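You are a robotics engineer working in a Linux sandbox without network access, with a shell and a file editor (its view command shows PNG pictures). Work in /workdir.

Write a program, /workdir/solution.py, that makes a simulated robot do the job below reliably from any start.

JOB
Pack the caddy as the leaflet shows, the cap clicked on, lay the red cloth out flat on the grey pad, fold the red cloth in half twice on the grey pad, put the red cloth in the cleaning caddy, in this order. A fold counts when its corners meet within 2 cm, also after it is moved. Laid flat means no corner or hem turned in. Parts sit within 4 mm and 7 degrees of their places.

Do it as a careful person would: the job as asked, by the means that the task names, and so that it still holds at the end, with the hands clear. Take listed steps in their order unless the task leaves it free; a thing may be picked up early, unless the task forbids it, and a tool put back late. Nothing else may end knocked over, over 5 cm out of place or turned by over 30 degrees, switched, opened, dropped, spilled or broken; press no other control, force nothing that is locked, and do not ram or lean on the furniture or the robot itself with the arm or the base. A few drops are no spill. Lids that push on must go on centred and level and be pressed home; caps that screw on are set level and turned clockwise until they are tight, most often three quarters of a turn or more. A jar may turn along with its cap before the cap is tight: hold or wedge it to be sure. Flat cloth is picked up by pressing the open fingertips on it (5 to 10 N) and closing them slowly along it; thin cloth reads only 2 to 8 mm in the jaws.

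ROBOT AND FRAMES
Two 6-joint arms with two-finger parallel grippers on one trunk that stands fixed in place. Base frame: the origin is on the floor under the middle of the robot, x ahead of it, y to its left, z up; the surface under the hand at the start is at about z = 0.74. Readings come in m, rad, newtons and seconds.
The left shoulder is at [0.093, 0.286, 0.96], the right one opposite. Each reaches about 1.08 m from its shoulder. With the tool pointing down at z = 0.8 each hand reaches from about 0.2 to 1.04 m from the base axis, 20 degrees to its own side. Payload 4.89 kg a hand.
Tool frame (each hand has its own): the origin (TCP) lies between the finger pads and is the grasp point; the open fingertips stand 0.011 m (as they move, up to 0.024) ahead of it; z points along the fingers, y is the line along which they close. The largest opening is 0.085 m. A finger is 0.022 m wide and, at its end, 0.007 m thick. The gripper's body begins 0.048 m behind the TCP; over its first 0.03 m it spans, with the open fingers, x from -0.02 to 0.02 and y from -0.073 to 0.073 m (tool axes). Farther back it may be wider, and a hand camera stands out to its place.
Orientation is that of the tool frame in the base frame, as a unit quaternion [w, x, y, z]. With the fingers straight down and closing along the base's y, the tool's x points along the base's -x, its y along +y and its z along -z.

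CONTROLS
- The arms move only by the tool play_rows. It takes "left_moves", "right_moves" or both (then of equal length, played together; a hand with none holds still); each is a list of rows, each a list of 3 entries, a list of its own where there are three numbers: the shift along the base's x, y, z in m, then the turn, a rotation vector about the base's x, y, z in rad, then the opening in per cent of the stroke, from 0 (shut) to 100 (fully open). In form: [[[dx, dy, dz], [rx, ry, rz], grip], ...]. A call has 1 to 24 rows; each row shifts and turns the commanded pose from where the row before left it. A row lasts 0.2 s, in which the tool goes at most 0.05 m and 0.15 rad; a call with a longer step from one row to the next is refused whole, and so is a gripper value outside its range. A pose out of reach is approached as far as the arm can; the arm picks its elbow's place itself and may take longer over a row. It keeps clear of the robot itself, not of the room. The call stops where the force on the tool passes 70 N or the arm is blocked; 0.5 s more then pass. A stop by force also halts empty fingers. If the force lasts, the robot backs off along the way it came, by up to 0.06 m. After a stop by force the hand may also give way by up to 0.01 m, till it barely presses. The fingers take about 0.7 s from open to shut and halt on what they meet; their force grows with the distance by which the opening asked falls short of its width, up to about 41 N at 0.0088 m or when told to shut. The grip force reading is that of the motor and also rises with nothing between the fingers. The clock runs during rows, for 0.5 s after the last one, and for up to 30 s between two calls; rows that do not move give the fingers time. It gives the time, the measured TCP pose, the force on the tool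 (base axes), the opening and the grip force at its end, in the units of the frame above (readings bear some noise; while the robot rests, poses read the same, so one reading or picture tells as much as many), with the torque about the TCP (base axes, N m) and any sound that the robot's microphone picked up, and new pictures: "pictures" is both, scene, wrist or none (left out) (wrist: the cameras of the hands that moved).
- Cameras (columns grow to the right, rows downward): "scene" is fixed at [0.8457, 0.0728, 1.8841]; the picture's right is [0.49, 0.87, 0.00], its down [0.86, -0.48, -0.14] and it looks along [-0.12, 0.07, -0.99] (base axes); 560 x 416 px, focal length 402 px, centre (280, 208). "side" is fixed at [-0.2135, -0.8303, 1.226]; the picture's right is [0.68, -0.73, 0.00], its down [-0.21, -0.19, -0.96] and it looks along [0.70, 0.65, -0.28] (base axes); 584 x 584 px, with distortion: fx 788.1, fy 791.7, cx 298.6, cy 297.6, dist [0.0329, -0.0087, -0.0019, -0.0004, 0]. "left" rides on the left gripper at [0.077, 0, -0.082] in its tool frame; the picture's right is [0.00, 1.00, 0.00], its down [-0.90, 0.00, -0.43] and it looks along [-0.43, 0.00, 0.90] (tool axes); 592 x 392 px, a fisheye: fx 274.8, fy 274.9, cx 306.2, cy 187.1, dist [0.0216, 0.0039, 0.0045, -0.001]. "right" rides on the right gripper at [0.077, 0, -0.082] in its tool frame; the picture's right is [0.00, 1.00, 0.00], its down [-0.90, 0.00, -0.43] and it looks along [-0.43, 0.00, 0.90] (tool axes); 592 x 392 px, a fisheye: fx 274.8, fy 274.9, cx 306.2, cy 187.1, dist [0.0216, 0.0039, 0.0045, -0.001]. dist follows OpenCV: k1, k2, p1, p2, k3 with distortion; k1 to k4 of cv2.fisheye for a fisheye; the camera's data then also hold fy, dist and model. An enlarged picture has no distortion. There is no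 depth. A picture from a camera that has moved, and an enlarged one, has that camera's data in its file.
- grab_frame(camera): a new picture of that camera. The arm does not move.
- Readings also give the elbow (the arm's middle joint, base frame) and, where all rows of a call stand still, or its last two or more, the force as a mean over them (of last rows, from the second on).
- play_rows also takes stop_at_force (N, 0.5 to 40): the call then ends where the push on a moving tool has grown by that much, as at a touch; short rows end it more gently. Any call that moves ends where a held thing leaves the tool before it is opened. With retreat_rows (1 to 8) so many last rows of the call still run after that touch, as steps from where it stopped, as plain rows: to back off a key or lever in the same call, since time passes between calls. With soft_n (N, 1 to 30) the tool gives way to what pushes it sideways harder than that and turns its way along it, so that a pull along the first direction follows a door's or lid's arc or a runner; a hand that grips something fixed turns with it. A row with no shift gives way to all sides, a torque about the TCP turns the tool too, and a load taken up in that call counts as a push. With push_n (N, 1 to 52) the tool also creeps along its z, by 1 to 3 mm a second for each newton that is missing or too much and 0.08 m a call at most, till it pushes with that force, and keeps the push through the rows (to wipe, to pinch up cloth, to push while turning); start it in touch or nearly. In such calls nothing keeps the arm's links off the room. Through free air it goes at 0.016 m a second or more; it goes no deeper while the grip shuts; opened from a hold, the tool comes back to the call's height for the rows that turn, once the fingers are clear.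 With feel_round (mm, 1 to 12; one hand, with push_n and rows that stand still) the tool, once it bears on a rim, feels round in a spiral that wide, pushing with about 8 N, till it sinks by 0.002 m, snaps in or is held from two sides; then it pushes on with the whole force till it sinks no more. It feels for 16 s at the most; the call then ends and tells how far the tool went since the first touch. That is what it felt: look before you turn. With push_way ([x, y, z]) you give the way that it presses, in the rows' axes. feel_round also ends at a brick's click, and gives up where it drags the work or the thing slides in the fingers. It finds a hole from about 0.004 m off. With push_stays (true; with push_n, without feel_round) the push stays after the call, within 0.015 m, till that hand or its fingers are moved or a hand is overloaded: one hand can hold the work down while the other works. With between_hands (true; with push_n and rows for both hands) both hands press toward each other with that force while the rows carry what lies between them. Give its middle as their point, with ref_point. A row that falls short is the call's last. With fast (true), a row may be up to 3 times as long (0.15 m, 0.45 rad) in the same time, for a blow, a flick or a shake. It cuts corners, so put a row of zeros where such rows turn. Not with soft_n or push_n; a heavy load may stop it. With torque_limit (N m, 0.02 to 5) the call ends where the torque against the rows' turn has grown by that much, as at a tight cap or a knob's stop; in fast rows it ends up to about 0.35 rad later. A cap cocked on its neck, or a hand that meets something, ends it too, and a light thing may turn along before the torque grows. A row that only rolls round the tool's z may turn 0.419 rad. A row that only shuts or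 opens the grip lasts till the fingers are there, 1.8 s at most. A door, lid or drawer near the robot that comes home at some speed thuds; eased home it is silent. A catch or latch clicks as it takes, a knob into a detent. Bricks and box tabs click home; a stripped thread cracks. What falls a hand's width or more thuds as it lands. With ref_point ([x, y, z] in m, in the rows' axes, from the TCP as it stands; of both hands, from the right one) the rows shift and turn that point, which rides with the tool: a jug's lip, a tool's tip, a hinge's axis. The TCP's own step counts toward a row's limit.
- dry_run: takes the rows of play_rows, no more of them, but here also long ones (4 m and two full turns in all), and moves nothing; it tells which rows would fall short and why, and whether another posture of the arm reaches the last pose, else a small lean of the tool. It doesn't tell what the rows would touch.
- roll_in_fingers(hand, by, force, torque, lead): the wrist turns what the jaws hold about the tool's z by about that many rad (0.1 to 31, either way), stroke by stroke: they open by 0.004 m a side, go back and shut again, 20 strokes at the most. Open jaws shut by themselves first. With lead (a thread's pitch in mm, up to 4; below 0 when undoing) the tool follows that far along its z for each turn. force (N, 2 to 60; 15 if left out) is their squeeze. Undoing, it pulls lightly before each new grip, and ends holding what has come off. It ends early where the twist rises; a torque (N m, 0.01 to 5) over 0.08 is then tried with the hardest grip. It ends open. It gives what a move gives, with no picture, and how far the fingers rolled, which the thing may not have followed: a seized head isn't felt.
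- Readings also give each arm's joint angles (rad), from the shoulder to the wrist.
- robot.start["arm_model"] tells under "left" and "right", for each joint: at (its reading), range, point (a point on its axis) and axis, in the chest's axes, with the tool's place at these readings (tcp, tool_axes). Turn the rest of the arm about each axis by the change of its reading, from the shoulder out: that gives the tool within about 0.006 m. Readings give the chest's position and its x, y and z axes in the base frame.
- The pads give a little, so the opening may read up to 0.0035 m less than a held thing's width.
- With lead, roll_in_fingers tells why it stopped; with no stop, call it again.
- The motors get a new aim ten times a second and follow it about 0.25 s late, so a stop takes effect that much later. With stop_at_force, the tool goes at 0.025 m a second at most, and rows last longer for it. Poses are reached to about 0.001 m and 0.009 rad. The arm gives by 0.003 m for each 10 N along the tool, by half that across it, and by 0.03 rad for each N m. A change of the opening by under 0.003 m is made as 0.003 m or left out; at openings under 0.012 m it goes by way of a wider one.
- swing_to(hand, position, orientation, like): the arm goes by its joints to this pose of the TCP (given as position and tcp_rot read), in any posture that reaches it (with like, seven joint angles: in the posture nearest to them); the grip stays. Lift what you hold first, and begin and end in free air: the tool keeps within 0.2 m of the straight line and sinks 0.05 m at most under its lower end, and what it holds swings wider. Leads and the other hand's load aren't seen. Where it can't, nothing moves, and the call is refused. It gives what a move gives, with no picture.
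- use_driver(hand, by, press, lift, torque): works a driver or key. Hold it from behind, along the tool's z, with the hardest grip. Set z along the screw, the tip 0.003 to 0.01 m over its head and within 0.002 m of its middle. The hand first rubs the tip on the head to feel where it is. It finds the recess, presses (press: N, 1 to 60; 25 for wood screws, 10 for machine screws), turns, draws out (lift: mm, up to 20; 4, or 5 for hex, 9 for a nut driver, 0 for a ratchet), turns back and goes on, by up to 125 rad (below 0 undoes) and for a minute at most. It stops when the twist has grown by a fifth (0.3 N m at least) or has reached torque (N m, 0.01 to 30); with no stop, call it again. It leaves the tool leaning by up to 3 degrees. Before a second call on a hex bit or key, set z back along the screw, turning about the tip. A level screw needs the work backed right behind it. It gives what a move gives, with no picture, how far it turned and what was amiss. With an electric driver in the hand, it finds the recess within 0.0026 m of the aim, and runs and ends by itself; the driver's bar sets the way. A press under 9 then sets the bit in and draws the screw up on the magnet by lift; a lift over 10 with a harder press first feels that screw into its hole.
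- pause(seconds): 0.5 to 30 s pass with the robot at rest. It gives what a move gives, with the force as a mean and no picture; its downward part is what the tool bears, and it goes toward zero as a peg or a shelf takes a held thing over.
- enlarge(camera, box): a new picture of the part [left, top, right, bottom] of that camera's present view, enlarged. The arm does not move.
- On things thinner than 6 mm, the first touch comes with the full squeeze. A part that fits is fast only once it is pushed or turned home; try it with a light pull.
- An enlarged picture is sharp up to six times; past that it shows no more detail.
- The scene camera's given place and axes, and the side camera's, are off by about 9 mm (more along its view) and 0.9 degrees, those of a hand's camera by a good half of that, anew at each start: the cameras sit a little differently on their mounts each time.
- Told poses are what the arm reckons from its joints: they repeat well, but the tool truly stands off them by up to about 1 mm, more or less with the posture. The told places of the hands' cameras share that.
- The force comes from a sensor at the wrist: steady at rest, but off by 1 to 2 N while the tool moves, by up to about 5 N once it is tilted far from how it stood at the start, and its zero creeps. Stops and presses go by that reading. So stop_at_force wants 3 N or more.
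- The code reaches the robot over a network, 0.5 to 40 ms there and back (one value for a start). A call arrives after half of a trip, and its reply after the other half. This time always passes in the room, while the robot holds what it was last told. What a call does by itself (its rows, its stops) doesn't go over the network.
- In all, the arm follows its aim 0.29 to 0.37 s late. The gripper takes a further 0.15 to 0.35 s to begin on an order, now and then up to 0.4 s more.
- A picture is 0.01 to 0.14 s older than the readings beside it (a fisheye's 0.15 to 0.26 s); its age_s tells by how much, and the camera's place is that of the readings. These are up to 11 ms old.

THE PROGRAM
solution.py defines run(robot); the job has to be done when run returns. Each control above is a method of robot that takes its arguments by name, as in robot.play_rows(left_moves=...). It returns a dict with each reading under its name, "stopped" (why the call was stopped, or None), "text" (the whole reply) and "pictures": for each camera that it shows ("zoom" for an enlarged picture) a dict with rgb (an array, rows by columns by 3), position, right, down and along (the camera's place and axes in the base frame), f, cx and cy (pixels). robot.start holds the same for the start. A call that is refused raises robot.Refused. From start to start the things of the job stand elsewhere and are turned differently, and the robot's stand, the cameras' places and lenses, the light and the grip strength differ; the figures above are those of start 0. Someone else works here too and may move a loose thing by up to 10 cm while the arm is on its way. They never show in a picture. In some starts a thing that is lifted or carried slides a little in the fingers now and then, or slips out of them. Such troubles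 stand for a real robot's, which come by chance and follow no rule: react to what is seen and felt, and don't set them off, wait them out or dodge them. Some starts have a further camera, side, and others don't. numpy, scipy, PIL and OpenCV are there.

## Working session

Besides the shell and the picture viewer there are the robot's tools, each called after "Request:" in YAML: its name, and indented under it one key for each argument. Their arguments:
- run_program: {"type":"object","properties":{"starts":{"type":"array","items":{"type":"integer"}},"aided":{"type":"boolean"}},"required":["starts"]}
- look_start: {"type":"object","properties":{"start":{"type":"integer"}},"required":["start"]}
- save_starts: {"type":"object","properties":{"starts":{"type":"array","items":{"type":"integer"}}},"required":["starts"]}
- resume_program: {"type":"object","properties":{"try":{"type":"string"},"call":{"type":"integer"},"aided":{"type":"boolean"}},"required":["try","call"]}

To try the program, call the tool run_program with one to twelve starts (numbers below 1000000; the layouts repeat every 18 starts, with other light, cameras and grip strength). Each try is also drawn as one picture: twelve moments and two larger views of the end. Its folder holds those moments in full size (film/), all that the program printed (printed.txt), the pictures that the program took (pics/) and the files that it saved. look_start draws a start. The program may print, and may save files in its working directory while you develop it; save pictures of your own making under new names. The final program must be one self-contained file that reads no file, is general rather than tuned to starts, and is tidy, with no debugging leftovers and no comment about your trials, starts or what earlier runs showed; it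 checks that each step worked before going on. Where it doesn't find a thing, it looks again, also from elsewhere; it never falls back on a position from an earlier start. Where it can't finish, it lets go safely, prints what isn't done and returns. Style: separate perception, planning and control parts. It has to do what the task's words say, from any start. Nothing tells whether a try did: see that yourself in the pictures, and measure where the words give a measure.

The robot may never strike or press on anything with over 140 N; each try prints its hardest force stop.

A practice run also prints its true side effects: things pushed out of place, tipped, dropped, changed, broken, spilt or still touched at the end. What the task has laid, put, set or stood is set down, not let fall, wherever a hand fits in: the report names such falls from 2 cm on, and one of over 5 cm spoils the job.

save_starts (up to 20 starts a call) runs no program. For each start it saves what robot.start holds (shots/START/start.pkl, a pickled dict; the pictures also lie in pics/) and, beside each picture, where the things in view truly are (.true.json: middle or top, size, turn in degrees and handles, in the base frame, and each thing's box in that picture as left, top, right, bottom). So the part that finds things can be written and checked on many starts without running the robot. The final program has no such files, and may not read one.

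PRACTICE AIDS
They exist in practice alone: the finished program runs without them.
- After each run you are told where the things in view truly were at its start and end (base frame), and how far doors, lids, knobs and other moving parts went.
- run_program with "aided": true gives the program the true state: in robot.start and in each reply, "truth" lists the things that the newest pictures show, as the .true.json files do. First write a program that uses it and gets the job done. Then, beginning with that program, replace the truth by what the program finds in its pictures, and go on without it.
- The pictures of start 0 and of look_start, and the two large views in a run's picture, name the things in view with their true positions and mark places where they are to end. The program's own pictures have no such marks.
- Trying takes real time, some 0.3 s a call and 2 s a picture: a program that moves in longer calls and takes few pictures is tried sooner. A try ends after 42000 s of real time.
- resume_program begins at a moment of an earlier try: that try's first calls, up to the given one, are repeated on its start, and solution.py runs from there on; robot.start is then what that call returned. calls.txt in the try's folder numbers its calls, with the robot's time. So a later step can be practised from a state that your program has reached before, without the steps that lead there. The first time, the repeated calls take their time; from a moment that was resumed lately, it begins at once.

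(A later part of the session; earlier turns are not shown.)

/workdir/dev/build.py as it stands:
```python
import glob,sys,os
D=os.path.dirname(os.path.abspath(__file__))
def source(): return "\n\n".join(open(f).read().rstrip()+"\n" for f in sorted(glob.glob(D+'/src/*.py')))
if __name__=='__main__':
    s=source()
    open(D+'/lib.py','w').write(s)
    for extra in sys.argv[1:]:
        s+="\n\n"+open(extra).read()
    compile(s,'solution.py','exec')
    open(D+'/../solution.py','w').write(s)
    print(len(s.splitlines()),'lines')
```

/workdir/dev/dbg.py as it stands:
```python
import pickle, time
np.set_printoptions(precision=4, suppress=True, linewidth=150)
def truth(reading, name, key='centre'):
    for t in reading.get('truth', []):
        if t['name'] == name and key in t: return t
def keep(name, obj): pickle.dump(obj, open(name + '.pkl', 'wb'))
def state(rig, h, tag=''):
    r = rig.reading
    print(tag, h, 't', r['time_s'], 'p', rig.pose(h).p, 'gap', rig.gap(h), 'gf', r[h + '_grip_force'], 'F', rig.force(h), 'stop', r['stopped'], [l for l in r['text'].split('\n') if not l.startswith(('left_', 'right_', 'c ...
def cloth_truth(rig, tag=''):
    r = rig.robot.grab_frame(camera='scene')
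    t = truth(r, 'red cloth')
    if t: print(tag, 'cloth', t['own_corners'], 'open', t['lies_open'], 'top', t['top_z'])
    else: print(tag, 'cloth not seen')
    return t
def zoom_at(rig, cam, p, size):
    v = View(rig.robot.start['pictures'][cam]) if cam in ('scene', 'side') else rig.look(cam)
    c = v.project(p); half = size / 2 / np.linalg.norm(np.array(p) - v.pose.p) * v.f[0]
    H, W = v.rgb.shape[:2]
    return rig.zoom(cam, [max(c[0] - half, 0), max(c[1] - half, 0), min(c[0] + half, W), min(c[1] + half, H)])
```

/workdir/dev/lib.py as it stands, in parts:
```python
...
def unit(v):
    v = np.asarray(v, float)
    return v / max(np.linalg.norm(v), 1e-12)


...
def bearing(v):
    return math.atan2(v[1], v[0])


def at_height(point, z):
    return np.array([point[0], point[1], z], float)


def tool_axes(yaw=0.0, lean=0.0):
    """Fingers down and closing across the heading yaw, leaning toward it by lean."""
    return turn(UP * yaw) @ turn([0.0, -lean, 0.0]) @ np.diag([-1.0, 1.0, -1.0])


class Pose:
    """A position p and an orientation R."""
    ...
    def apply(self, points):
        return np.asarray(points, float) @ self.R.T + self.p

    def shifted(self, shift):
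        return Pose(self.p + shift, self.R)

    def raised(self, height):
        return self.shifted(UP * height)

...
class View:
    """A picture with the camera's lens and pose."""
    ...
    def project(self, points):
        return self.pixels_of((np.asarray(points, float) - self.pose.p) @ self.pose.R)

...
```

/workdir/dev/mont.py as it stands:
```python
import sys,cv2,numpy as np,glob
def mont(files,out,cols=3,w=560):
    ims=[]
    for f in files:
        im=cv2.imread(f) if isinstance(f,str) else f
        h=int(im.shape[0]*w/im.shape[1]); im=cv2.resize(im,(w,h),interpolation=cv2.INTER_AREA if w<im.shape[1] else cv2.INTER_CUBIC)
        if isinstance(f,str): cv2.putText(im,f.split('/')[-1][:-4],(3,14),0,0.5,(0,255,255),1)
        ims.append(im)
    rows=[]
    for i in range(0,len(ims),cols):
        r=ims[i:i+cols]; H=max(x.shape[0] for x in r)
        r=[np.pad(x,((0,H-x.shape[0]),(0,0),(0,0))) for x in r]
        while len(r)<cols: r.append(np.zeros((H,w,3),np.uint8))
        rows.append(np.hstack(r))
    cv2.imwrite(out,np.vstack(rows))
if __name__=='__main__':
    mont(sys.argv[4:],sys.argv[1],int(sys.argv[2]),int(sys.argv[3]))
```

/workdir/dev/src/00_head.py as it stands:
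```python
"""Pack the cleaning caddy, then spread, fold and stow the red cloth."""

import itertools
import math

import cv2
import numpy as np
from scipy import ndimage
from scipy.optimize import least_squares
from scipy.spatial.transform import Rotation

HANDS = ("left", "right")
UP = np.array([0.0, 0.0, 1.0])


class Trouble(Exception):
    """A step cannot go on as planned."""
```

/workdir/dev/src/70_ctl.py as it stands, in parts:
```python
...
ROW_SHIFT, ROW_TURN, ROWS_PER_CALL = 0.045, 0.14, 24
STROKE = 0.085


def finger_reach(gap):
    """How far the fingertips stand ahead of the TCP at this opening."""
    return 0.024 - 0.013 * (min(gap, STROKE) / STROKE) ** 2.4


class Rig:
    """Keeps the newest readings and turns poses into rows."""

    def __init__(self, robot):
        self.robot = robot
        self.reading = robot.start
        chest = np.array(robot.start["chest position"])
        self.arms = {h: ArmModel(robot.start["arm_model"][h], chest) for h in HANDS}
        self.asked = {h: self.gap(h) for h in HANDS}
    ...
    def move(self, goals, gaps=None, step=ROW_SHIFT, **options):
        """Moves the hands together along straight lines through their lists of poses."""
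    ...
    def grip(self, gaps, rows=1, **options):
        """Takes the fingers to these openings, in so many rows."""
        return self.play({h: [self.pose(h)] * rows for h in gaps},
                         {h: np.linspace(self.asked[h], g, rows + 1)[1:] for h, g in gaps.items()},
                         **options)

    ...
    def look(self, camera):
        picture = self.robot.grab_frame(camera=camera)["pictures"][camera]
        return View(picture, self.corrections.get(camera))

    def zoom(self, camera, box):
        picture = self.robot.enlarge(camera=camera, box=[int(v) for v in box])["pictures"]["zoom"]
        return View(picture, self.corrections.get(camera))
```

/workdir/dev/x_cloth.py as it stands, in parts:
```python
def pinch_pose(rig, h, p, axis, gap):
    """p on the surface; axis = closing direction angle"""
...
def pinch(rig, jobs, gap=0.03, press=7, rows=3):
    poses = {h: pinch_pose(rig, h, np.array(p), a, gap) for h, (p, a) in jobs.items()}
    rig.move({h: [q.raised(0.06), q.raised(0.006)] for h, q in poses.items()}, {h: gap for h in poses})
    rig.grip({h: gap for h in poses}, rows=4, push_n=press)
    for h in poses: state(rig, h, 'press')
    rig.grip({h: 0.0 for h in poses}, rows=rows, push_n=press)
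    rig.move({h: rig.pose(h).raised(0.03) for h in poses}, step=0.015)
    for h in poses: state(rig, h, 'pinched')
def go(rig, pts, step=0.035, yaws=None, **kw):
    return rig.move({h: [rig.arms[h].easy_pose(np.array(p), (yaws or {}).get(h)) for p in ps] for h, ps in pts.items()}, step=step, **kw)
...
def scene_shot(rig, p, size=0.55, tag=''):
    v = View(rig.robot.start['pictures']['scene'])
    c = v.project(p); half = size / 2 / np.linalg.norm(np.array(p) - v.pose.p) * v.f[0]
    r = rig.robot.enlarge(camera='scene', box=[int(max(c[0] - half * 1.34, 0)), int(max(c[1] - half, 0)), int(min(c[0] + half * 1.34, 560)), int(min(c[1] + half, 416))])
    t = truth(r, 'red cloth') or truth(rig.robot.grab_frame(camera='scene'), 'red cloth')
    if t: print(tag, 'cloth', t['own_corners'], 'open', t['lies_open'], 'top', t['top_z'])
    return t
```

View /workdir/v/a.png

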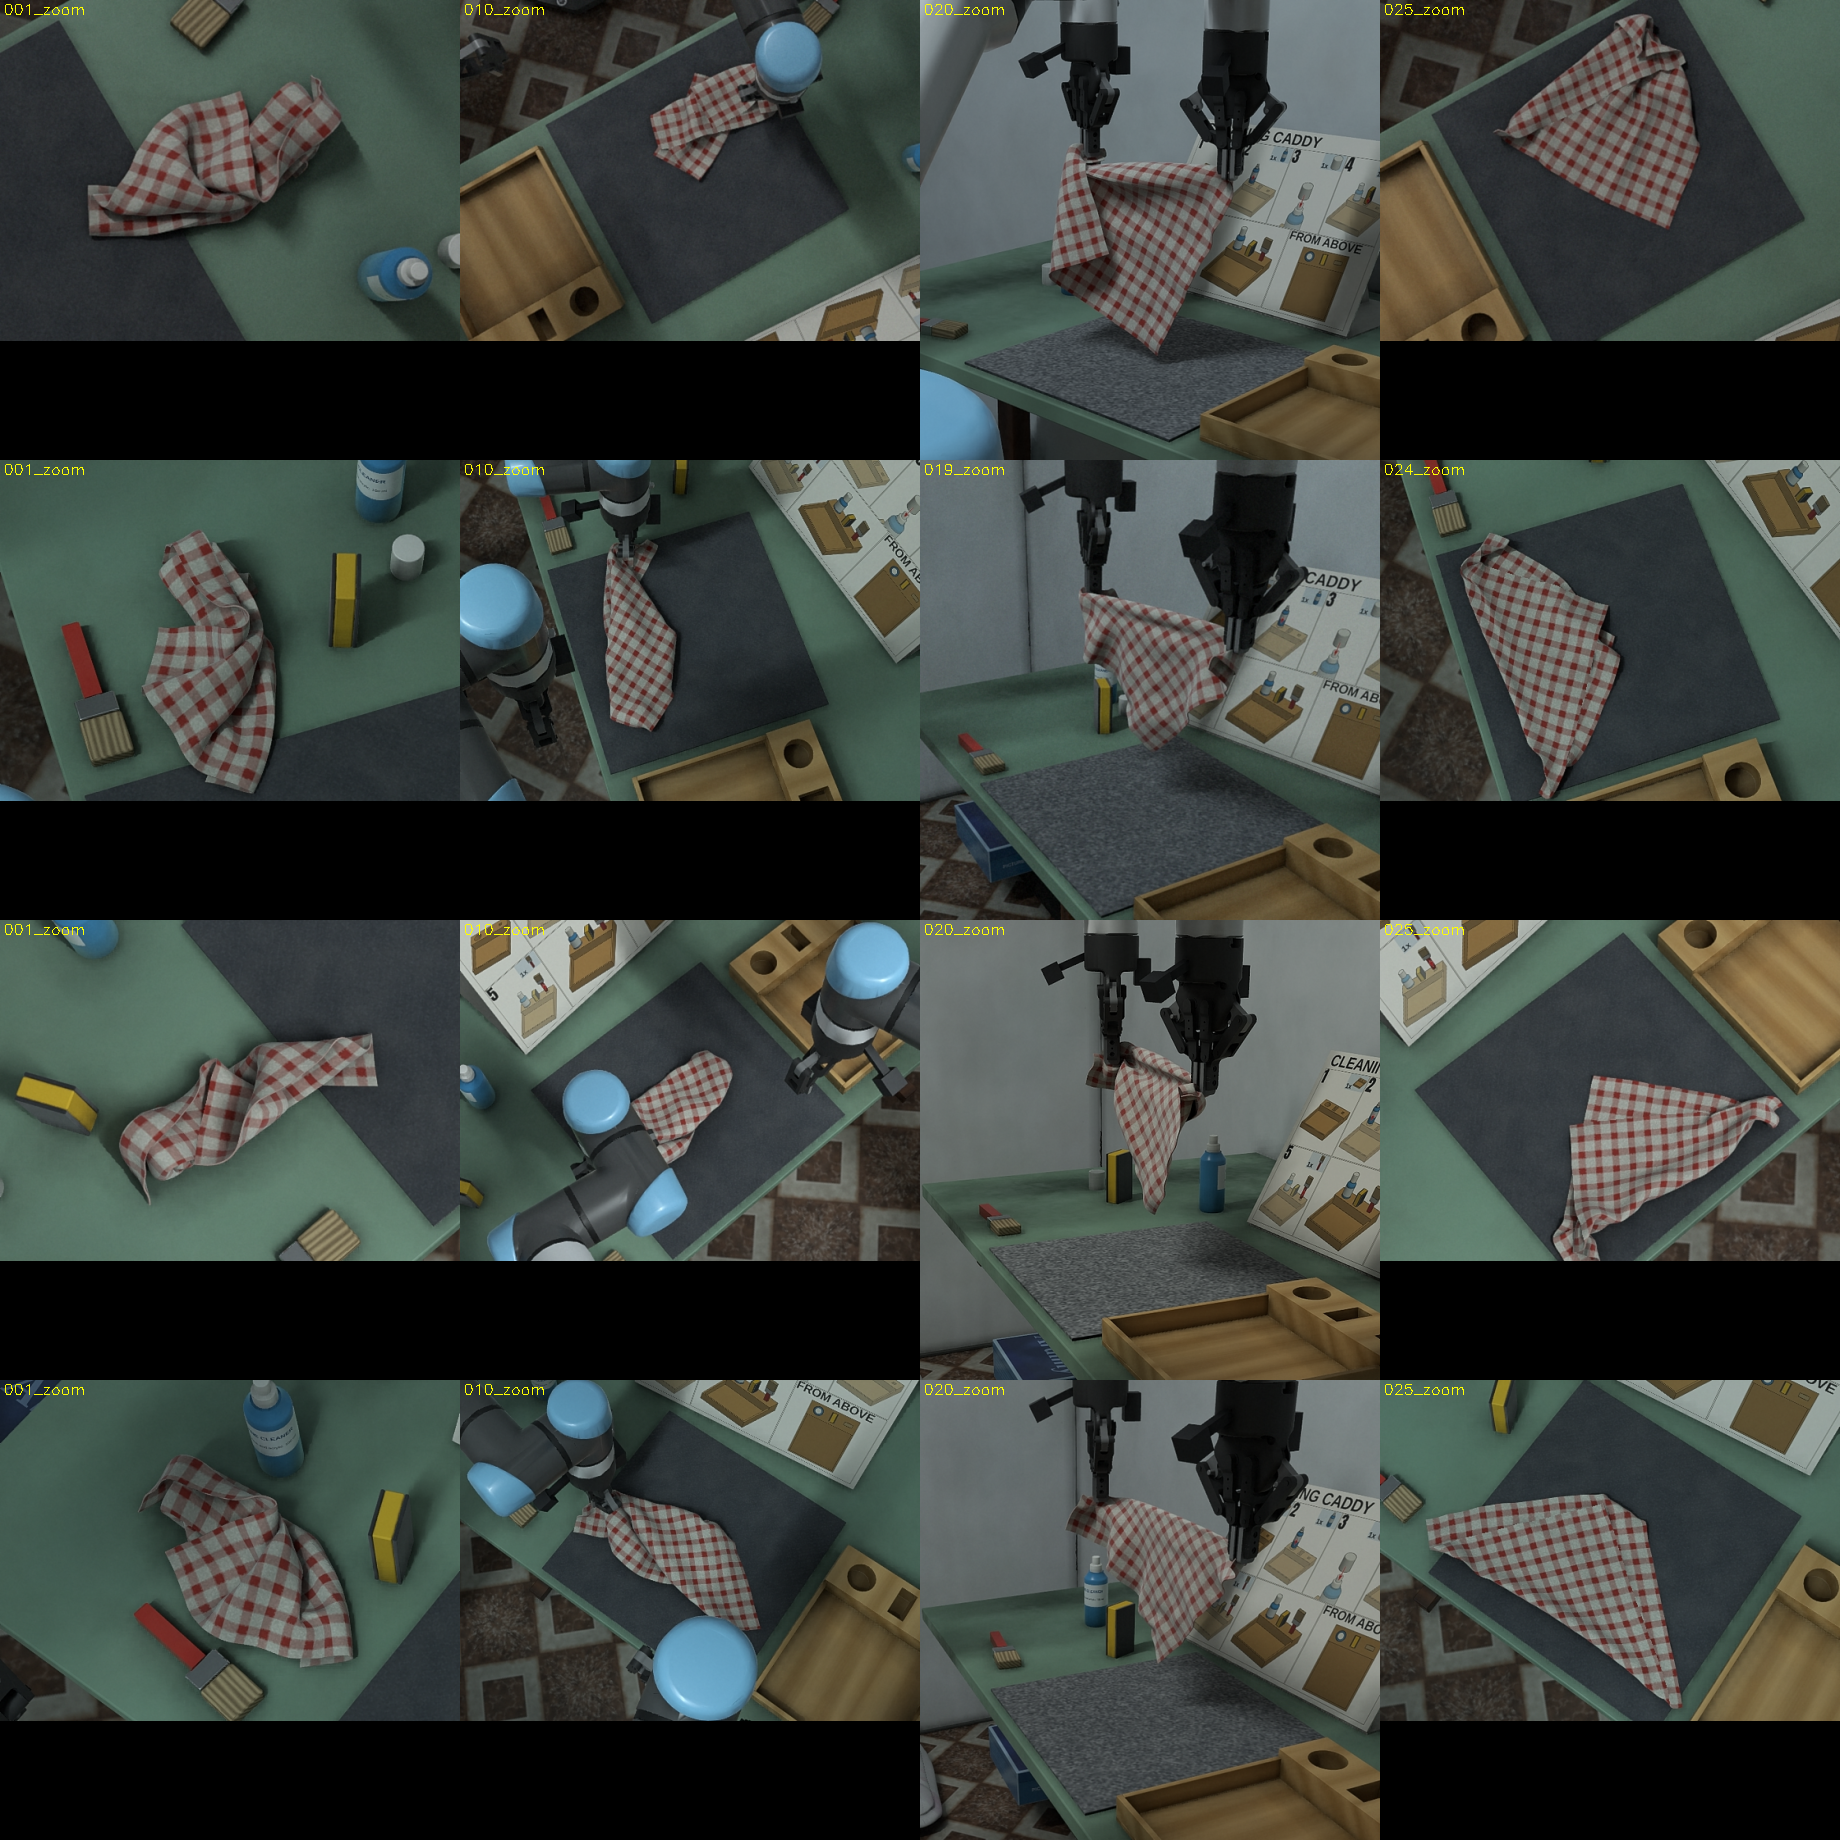

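```bash
cd /workdir/dev; cat ../runs/005_start0/calls.txt | tr '\n' ';'; 
cat > src/50_kin.py <<'EOF'
# ======================================================================================
# Planning: what the arms reach and what they would touch
# ======================================================================================

def finger_reach(gap):
    """How far the fingertips stand ahead of the TCP at this opening."""
    return 0.024 - 0.013 * (min(gap, STROKE) / STROKE) ** 2.4


def hand_balls(gap):
    """Balls (x, y, z, radius) that fill the gripper and its camera, in tool axes."""
    tip, side = finger_reach(gap), gap / 2
    balls = [(0.0, 0.0, z, 0.041) for z in (-0.095, -0.13, -0.17, -0.21, -0.25)]
    balls += [(0.084, 0.0, -0.095, 0.024), (0.055, 0.0, -0.11, 0.014), (-0.04, 0.0, -0.085, 0.02),
              (0.0, 0.0, -0.068, 0.022)]
    for y in (1, -1):
        for x in (0.006, -0.006):
            balls += [(x, y * (side + 0.004), tip - back, 0.005) for back in (0.005, 0.014)]
        balls += [(0.0, y * (side + 0.007), tip - 0.03, 0.012),
                  (0.0, y * (side + 0.014), tip - 0.05, 0.017),
                  (0.0, y * (0.034 + side * 0.5), -0.055, 0.02),
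                  (0.0, y * 0.048, -0.08, 0.022)]
    return np.array(balls)


def ball_gap(a, b):
    """The least free distance between two sets of balls."""
    if not len(a) or not len(b):
        return 1.0
    return float((cdist(a[:, :3], b[:, :3]) - a[:, 3:] - b[:, 3]).min())


class ArmModel:
    """Closed-form posture of one arm for a tool pose, with the elbow up."""

    def __init__(self, model, chest):
        point, axis = np.array(model["point"]), np.array(model["axis"])
        across = unit(axis[1])
        in_plane = np.eye(3) - np.outer(across, across)
        self.base = chest + point[0]
        self.offset = (point[5] - point[0]) @ across
        self.upper = np.linalg.norm(in_plane @ (point[3] - point[1]))
        self.fore = np.linalg.norm(in_plane @ (point[4] - point[3]))
        self.link = abs((point[6] - point[5]) @ unit(axis[5]))
        self.hand = abs((np.array(model["tcp"]) - point[5]) @ unit(axis[6]))
        self.roll_limit = model["range"][6][1]

    def wrist(self, pose):
        """The wrist's place, its link's direction, the axis across the arm, the forearm's end."""
        ax, ay, az = pose.R[:, 2]
        wrist = pose.p - self.hand * pose.R[:, 2] - self.base
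        radius = max(math.hypot(wrist[0], wrist[1]), abs(self.offset) + 1e-3)
        swing = bearing(wrist) - math.asin(self.offset / radius)
        cx, cy = -math.sin(swing), math.cos(swing)
        link = np.array([-az * cy, az * cx, ax * cy - ay * cx])
        across = np.array([cx, cy, 0.0])
        return wrist, link, across, wrist - self.link * unit(link) - self.offset * across

    def posture(self, pose):
        """Spare length of the arm (m), roll of the wrist, its bend off the singular pose."""
        _, link, _, joint = self.wrist(pose)
        roll = math.atan2(link @ pose.R[:, 1], -link @ pose.R[:, 0])
        return self.upper + self.fore - np.linalg.norm(joint), roll, np.linalg.norm(link)

    def roll(self, pose):
        return self.posture(pose)[1]

    def reaches(self, pose, spare=0.012):
        left, roll, bend = self.posture(pose)
        return spare < left < 0.55 and abs(roll) < self.roll_limit - 0.05 and bend > 0.35

    def follows(self, path, spare=0.012):
        """Whether the arm goes through these close poses without unwinding its wrist."""
        return (all(self.reaches(pose, spare) for pose in path)
                and np.abs(np.diff([0.0] + [self.roll(pose) for pose in path])[1:]).max(initial=0) < 2)

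    def balls(self, pose, gap):
        """Balls that fill the hand, the wrist and the arm."""
        wrist, link, across, joint = self.wrist(pose)
        link = unit(link)
        span = min(np.linalg.norm(joint), self.upper + self.fore - 1e-6)
        along = (span ** 2 + self.upper ** 2 - self.fore ** 2) / (2 * span)
        elbow = unit(joint) * along + np.cross(unit(joint), across) * math.sqrt(
            max(self.upper ** 2 - along ** 2, 0.0))
        inward = self.offset * across
        bend = wrist - self.link * link
        links = ((wrist, bend - 0.02 * link, 0.042, 4), (bend, joint - 0.15 * inward, 0.042, 5),
                 (joint, elbow, 0.045, 9), (elbow, elbow + inward * 1.1, 0.062, 4),
                 (elbow + inward, inward, 0.06, 7))
        parts = [np.column_stack([np.linspace(a, b, n) + self.base, np.full(n, r)])
                 for a, b, r, n in links]
        hand = hand_balls(gap)
        return np.vstack([np.column_stack([pose.apply(hand[:, :3]), hand[:, 3]])] + parts)

    def outward(self, point):
        """The heading in which the hand points when the arm stretches to this point."""
        away = np.asarray(point)[:2] - self.base[:2]
        return bearing(away) - 0.5 * math.asin(self.offset / np.linalg.norm(away))

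    def easy_pose(self, point, yaw=None, least=0.0, spare=0.02):
        """The most upright pose at this point that the arm reaches."""
        yaw = self.outward(point) if yaw is None else yaw
        for lean in np.arange(least, 1.45, 0.03):
            pose = Pose(point, tool_axes(yaw, lean))
            if self.reaches(pose, spare):
                return pose
        return None
EOF
python3 - <<'EOF'
s=open('src/70_ctl.py').read()
a=s.index('def finger_reach'); b=s.index('class Rig')
s=s[:a]+s[b:]
s=s.replace("STROKE = 0.085\n","")
open('src/70_ctl.py','w').write(s)
s=open('src/00_head.py').read()
s=s.replace("from scipy.spatial.transform","from scipy.spatial.distance import cdist\nfrom scipy.spatial.transform").replace('UP = np','STROKE = 0.085\nUP = np')
open('src/00_head.py','w').write(s)
s=open('dbg.py').read()
s=s.replace("def truth(","""def log(*a):
    with open('log.txt', 'a') as f: print(*a, file=f)
def truth(""",1).replace("    print(tag","    log(tag").replace("if t: print(tag","if t: log(tag").replace("else: print(tag","else: log(tag")
a=s.index("'stop', r['stopped']"); b=s.index("\n",a)
s=s[:a]+"'stop', (r['stopped'] or '')[:60], [l[:150] for l in r['text'].split('\\n') if not l.startswith(('left_', 'right_', 'chest', 'time_s', 'left joints', 'right joints', 'stopped'))] or '')"+s[b:]
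open('dbg.py','w').write(s)
s=open('x_cloth.py').read().replace("if t: print(","if t: log(")
open('x_cloth.py','w').write(s)
EOF
cat > e4.py <<'EOF'
S=(('left',1),('right',-1))
def run(robot):
    t0=time.time()
    rig=Rig(robot); rig.asked={'left':0,'right':0}
    pad=np.array([0.78,0.015,0.744]); px,py,pz=pad
    robot.start['pictures']=dict(robot.start.get('pictures',{}),scene=robot.grab_frame(camera='scene')['pictures']['scene'])
    rig.grip({'left':0.05})
    rig.move({'left':rig.pose('left').raised(0.1)})
    t=scene_shot(rig,pad,0.45,tag='laid')
    oc=np.array(t['own_corners']); d=unit(at_height(np.array(t['centre'])-oc[0],0))
    pinch(rig,{'left':(at_height(oc[0]+0.022*d,pz+0.002),bearing(d)+math.pi/2)},rows=1)
    D=0.22
    rig.move({h:[rig.pose(h).raised(0.05),rig.arms[h].easy_pose(np.array([px,py+s*D/2,1.08]),yaw=-s*0.5)] for h,s in S})
    rig.move({'left':rig.pose('left').shifted([0,0.05,0]),'right':rig.pose('right').shifted([0,-0.05,0])},stop_at_force=3,step=0.01)
    state(rig,'left');state(rig,'right')
    L,R=rig.pose('left').p,rig.pose('right').p; D=np.linalg.norm((L-R)[:2])-0.006; log('D',D)
    zoom_at(rig,'right',R,0.1)
    rig.look('side')
    go(rig,{h:[[px+0.15,py+s*D/2,1.06],[px+0.08,py+s*D/2,0.93],[px-0.09,py+s*D/2,0.80],[px-0.135,py+s*D/2,0.772]] for h,s in S},yaws={'left':-0.5,'right':0.5})
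    scene_shot(rig,pad,0.45,tag='down')
    rig.grip({'left':0.03,'right':0.03})
    rig.move({h:[rig.pose(h).raised(0.06),Pose([0.5,s*0.4,0.98],tool_axes())] for h,s in S})
    t=scene_shot(rig,pad,0.40,tag='laid')
    log(time.time()-t0)
EOF
python3 build.py dbg.py x_cloth.py e4.py
```

```text
1 0.1 s enlarge;2 3.5 s play_rows;3 5.0 s play_rows;4 7.1 s play_rows;5 8.4 s play_rows;6 13.8 s play_rows;7 16.3 s play_rows;8 16.3 s enlarge;9 19.8 s play_rows;10 21.3 s play_rows;11 28.2 s play_rows;12 29.4 s play_rows;13 32.1 s play_rows;14 34.7 s play_rows;15 34.7 s enlarge;16 38.0 s play_rows;17 39.4 s play_rows;18 42.3 s play_rows;19 42.3 s enlarge;441 lines
```

Request:
resume_program:
  try: "005_start0"
  call: 16
  aided: true

```text
start 0: the program ran to its end; ended at 65 s after 18 calls; force stops 0; side effects: none; picture: runs/006_start0/film.png
truly, at the start (base frame, m): mister bottle middle [0.941, 0.324, 0.803], turned 94.0 degrees; felt eraser middle [1.09, 0.382, 0.782], turned -89.0 degrees; dusting brush middle [0.65, 0.346, 0.748], turned 19.0 degrees; mister cap middle [0.953, 0.391, 0.756], turned -151.0 degrees; red cloth middle [0.791, 0.266, 0.763], its own corners [[0.757, 0.362, 0.745], [0.829, 0.303, 0.746], [0.745, 0.141, 0.745], [0.738, 0.3, 0.745]], 21% lying open; grey pad top [0.78, 0.015, 0.744], turned -90.0 degrees; cleaning caddy top [0.739, -0.295, 0.746], turned -90.0 degrees; cleaning caddy middle [0.77, -0.295, 0.761], turned -90.0 degrees
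truly, at the end (base frame, m): mister bottle middle [0.941, 0.324, 0.803], turned 94.0 degrees; felt eraser middle [1.09, 0.382, 0.782], turned -89.0 degrees; dusting brush middle [0.65, 0.346, 0.748], turned 19.0 degrees; mister cap middle [0.953, 0.391, 0.756], turned -151.0 degrees; red cloth middle [0.732, 0.03, 0.75], its own corners [[0.644, 0.156, 0.768], [0.628, -0.105, 0.745], [0.799, -0.036, 0.749], [0.88, 0.157, 0.745]], 73% lying open; grey pad top [0.78, 0.015, 0.744], turned -90.0 degrees; cleaning caddy top [0.739, -0.295, 0.746], turned -90.0 degrees; cleaning caddy middle [0.77, -0.295, 0.761], turned -90.0 degrees
```

```bash
cd /workdir; R=$(ls -d runs/* | tail -1); cat $R/log.txt; cat $R/calls.txt | tail -n +16| tr '\n' ';'; python3 dev/mont.py v/a.png 3 560 $R/pics/*_zoom.png $(ls $R/pics/*_side.png | tail -1)
```

```text
laid cloth [[0.884, 0.033, 0.745], [0.653, -0.099, 0.772], [0.708, 0.152, 0.757], [0.672, 0.084, 0.745]] open 0.49 top 0.782
press left t 44.5 p [0.8629 0.0362 0.7686] gap 0.03 gf 0.2 F [-1.7  0.7  9.3] stop  
pinched left t 51.4 p [0.8625 0.0363 0.7947] gap 0.0024 gf 6.9 F [-0.1  1.3  0.2] stop  
 left t 55.6 p [0.7804 0.1379 1.0798] gap 0.0024 gf 7.5 F [ 0.  -1.6 -0.1] stop stopped in row 3 (right hand): the force on the tool changed 
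 right t 55.6 p [ 0.78   -0.1081  1.0792] gap 0.0021 gf 14.1 F [-0.4  2.3  0. ] stop stopped in row 3 (right hand): the force on the tool changed 
D 0.24000032520303707
down cloth [[0.664, 0.125, 0.757], [0.638, -0.108, 0.759], [0.799, -0.036, 0.749], [0.884, 0.156, 0.745]] open 0.68 top 0.782
laid cloth [[0.644, 0.156, 0.768], [0.628, -0.105, 0.745], [0.799, -0.036, 0.749], [0.88, 0.157, 0.745]] open 0.73 top 0.781
158.281751871109
16 38.0 s play_rows;17 38.0 s grab_frame;18 39.5 s play_rows;19 40.7 s play_rows;20 40.7 s enlarge;21 43.0 s play_rows;22 44.5 s play_rows;23 50.2 s play_rows;24 51.4 s play_rows;25 54.1 s play_rows;26 55.6 s play_rows;27 55.6 s grab_frame;28 55.6 s enlarge;29 55.7 s grab_frame;30 60.2 s play_rows;31 60.2 s enlarge;32 61.7 s play_rows;33 64.5 s play_rows;34 64.5 s enlarge;
```

View /workdir/v/a.png

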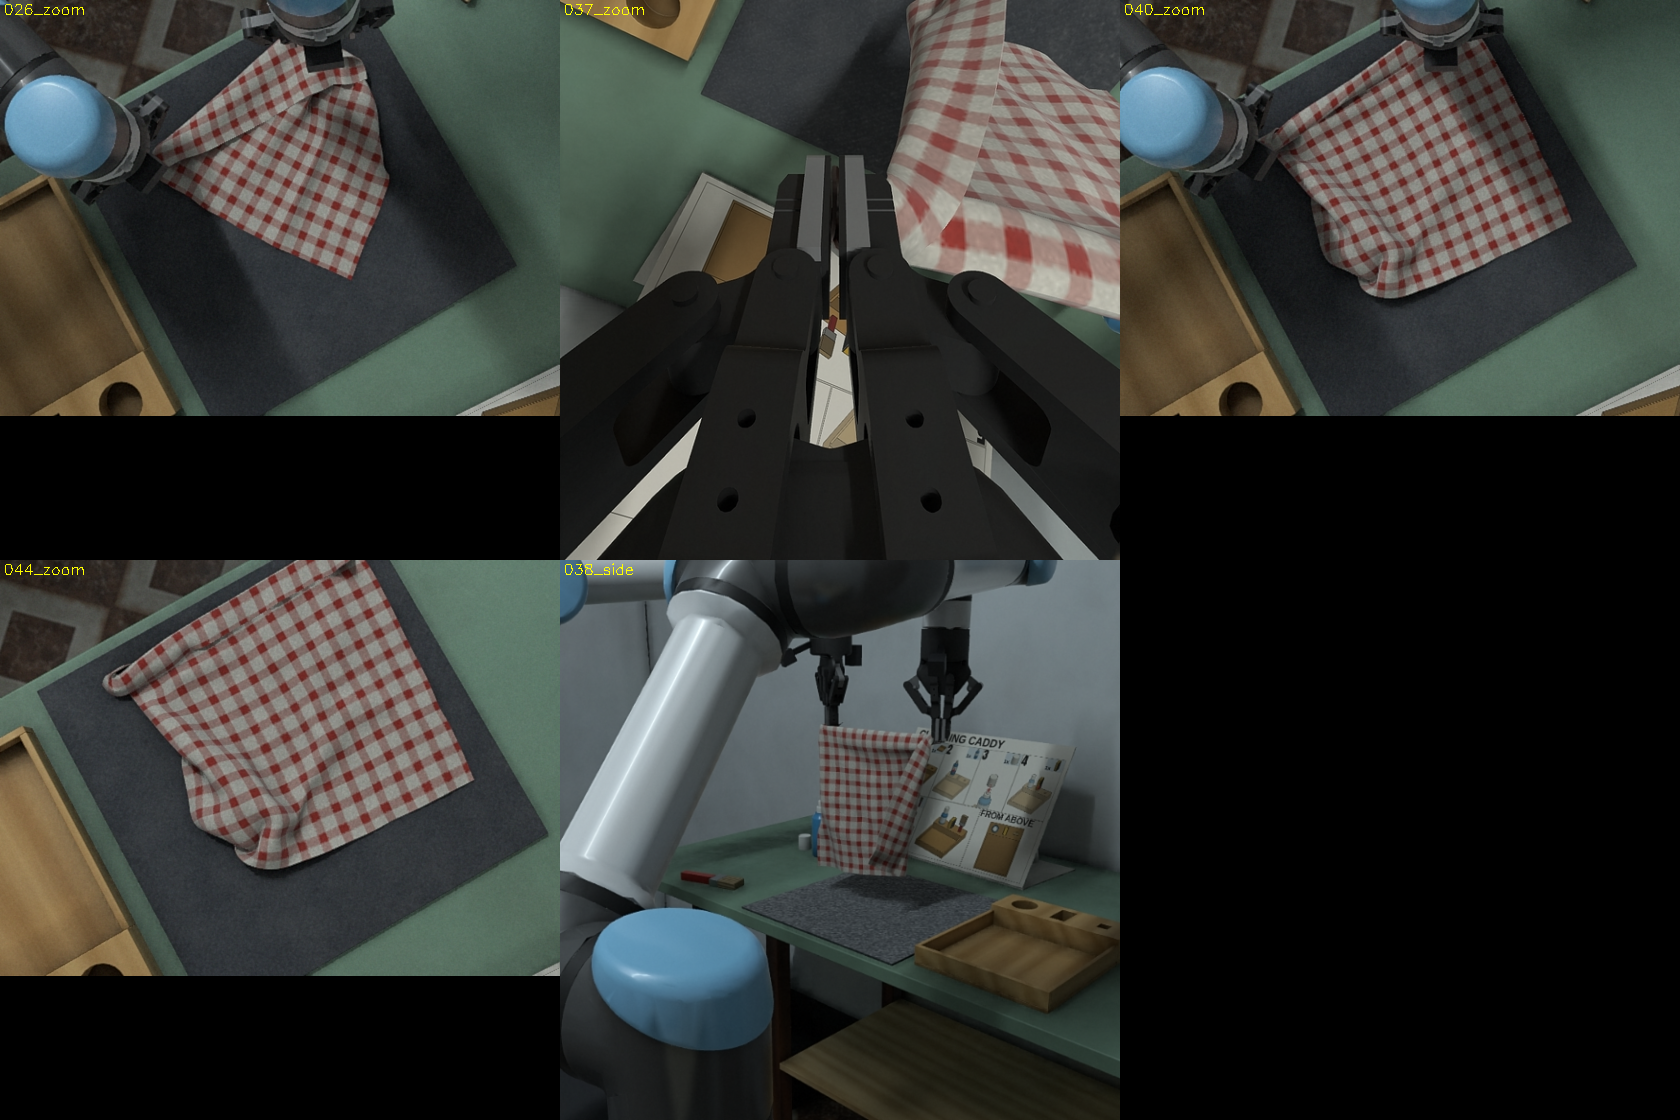

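```bash
cd /workdir/dev; cat >> x_cloth.py <<'EOF'
S=(('left',1),('right',-1))
def resume_rig(robot):
    rig=Rig(robot)
    for h in HANDS:
        if rig.gap(h)<0.012: rig.asked[h]=0.0
    r=robot.grab_frame(camera='scene')
    robot.start['pictures']=dict(robot.start.get('pictures',{}),scene=r['pictures']['scene'])
    robot.start['truth']=r.get('truth',[])
    return rig
def aim(rig,h,p,size):
    """zoom the hand camera on p without a first picture"""
    q=rig.pose(h); c=q.apply([0.077,0,-0.082]); Rc=q.R@np.array([[0,-0.9027,-0.4302],[1,0,0],[0,-0.4302,0.9027]])
    v=View(dict(rgb=None,f=274.8,cx=306.2,cy=187.1,model='fisheye',dist=[0.0216,0.0039,0.0045,-0.001],position=c,right=Rc[:,0],down=Rc[:,1],along=Rc[:,2]))
    u=v.project(p); half=size/2/np.linalg.norm(np.array(p)-c)*275
    return rig.zoom(h,[max(u[0]-half,0),max(u[1]-half,0),min(u[0]+half,592),min(u[1]+half,392)])
EOF
cat > e5.py <<'EOF'
def run(robot):
    t0=time.time()
    rig=resume_rig(robot)
    pad=np.array([0.78,0.015,0.744]); px,py,pz=pad
    t=truth(robot.start,'red cloth')
    rig.move({'right':Pose([0.76,0.0,0.83],tool_axes(0.9,0.6))},{'right':0.085})
    for name,axis,gap,off,push in (('V1',0,0.024,[-0.004,-0.008],False),('V2',math.pi/4,0.03,[-0.005,-0.005],False),('V3',-math.pi/4,0.016,[-0.008,-0.008],False),('V4',0,0.03,[-0.008,-0.008],True)):
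        c=np.array(t['own_corners'][3]); p=at_height(c[:2]+off,pz+0.002)
        q=pinch_pose(rig,'left',p,axis,gap)
        rig.move({'left':[q.raised(0.04),q.raised(0.002)]},{'left':gap})
        rig.grip({'left':gap},rows=3,push_n=7); state(rig,'left',name+' press')
        aim(rig,'right',p,0.09)
        if push: rig.grip({'left':0.0},rows=1,push_n=7)
        else: rig.grip({'left':0.0},rows=1)
        state(rig,'left',name+' shut')
        aim(rig,'right',p,0.09)
        rig.move({'left':q.shifted([-0.02,-0.01,0.06])},step=0.02); state(rig,'left',name+' up')
        aim(rig,'right',p+UP*0.045,0.12)
        rig.move({'left':q.shifted([0.0,0.0,0.004])},step=0.02)
        rig.grip({'left':0.025}); rig.move({'left':q.raised(0.05)})
        aim(rig,'right',p,0.09)
        t=cloth_truth(rig,name)
    log(time.time()-t0)
EOF
python3 build.py dbg.py x_cloth.py e5.py
```

```text
455 lines
```

Request:
resume_program:
  try: "006_start0"
  call: 34
  aided: true

```text
start 0: the program ran to its end; ended at 116 s after 50 calls; force stops 0; side effects: none; picture: runs/007_start0/film.png
truly, at the start (base frame, m): mister bottle middle [0.941, 0.324, 0.803], turned 94.0 degrees; felt eraser middle [1.09, 0.382, 0.782], turned -89.0 degrees; dusting brush middle [0.65, 0.346, 0.748], turned 19.0 degrees; mister cap middle [0.953, 0.391, 0.756], turned -151.0 degrees; red cloth middle [0.791, 0.266, 0.763], its own corners [[0.757, 0.362, 0.745], [0.829, 0.303, 0.746], [0.745, 0.141, 0.745], [0.738, 0.3, 0.745]], 21% lying open; grey pad top [0.78, 0.015, 0.744], turned -90.0 degrees; cleaning caddy top [0.739, -0.295, 0.746], turned -90.0 degrees; cleaning caddy middle [0.77, -0.295, 0.761], turned -90.0 degrees
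truly, at the end (base frame, m): mister bottle middle [0.941, 0.324, 0.803], turned 94.0 degrees; felt eraser middle [1.09, 0.382, 0.782], turned -89.0 degrees; dusting brush middle [0.65, 0.346, 0.748], turned 19.0 degrees; mister cap middle [0.953, 0.391, 0.756], turned -151.0 degrees; red cloth middle [0.752, 0.042, 0.75], its own corners [[0.675, 0.176, 0.767], [0.638, -0.086, 0.745], [0.802, -0.047, 0.745], [0.905, 0.16, 0.754]], 75% lying open; grey pad top [0.78, 0.015, 0.744], turned -90.0 degrees; cleaning caddy top [0.739, -0.295, 0.746], turned -90.0 degrees; caddy leaflet middle [1.156, 0.076, 0.873], turned -94.0 degrees; cleaning caddy middle [0.77, -0.295, 0.761], turned -90.0 degrees
```

```bash
cd /workdir; R=$(ls -d runs/* | tail -1); cat $R/log.txt; python3 dev/mont.py v/a.png 4 400 $R/pics/*_zoom.png
```

```text
V1 press left t 72.4 p [0.8766 0.1489 0.7687] gap 0.0243 gf 0.8 F [ 1.  -0.2  9.3] stop  
V1 shut left t 73.7 p [0.8768 0.1486 0.7688] gap 0.0 gf 33.1 F [-1.5  0.7  9.7] stop  
V1 up left t 75.2 p [0.8559 0.1398 0.8237] gap 0.0 gf 32.7 F [ 0.7  0.7 -1.1] stop  
V1 cloth [[0.652, 0.163, 0.767], [0.627, -0.102, 0.745], [0.799, -0.036, 0.749], [0.889, 0.153, 0.746]] open 0.74 top 0.781
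V2 press left t 82.2 p [0.8845 0.1474 0.7684] gap 0.0303 gf 1.0 F [-0.5  1.   8.4] stop  
V2 shut left t 83.7 p [0.885  0.1467 0.7692] gap 0.0012 gf 40.9 F [-1.6 -0.1 10.2] stop  
V2 up left t 85.2 p [0.8633 0.1389 0.823 ] gap 0.0012 gf 40.8 F [0.2 0.5 0.1] stop  
V2 cloth [[0.661, 0.169, 0.767], [0.633, -0.095, 0.745], [0.799, -0.038, 0.749], [0.892, 0.158, 0.75]] open 0.74 top 0.78
V3 press left t 93.4 p [0.8845 0.1508 0.7692] gap 0.0165 gf 0.6 F [-0.7  0.6  6.9] stop  
V3 shut left t 99.1 p [0.8849 0.1504 0.769 ] gap 0.0009 gf 1.3 F [1.2 0.  7.4] stop  
V3 up left t 100.6 p [0.8633 0.1403 0.8264] gap 0.0009 gf 0.2 F [ 0.4  0.7 -0.2] stop  
V3 cloth [[0.664, 0.171, 0.767], [0.632, -0.094, 0.745], [0.799, -0.04, 0.746], [0.899, 0.161, 0.75]] open 0.74 top 0.78
V4 press left t 109.8 p [0.8913 0.1522 0.7685] gap 0.03 gf 0.9 F [-1.3  0.4  9.5] stop  
V4 shut left t 111.3 p [0.8907 0.1523 0.7692] gap 0.0 gf 32.5 F [-1.1  1.3  6.4] stop  
V4 up left t 112.8 p [0.8712 0.1434 0.8256] gap 0.0 gf 32.1 F [ 0.   0.4 -0.2] stop  
V4 cloth [[0.675, 0.176, 0.767], [0.638, -0.086, 0.745], [0.802, -0.047, 0.745], [0.905, 0.16, 0.754]] open 0.75 top 0.779
175.6883680820465
```

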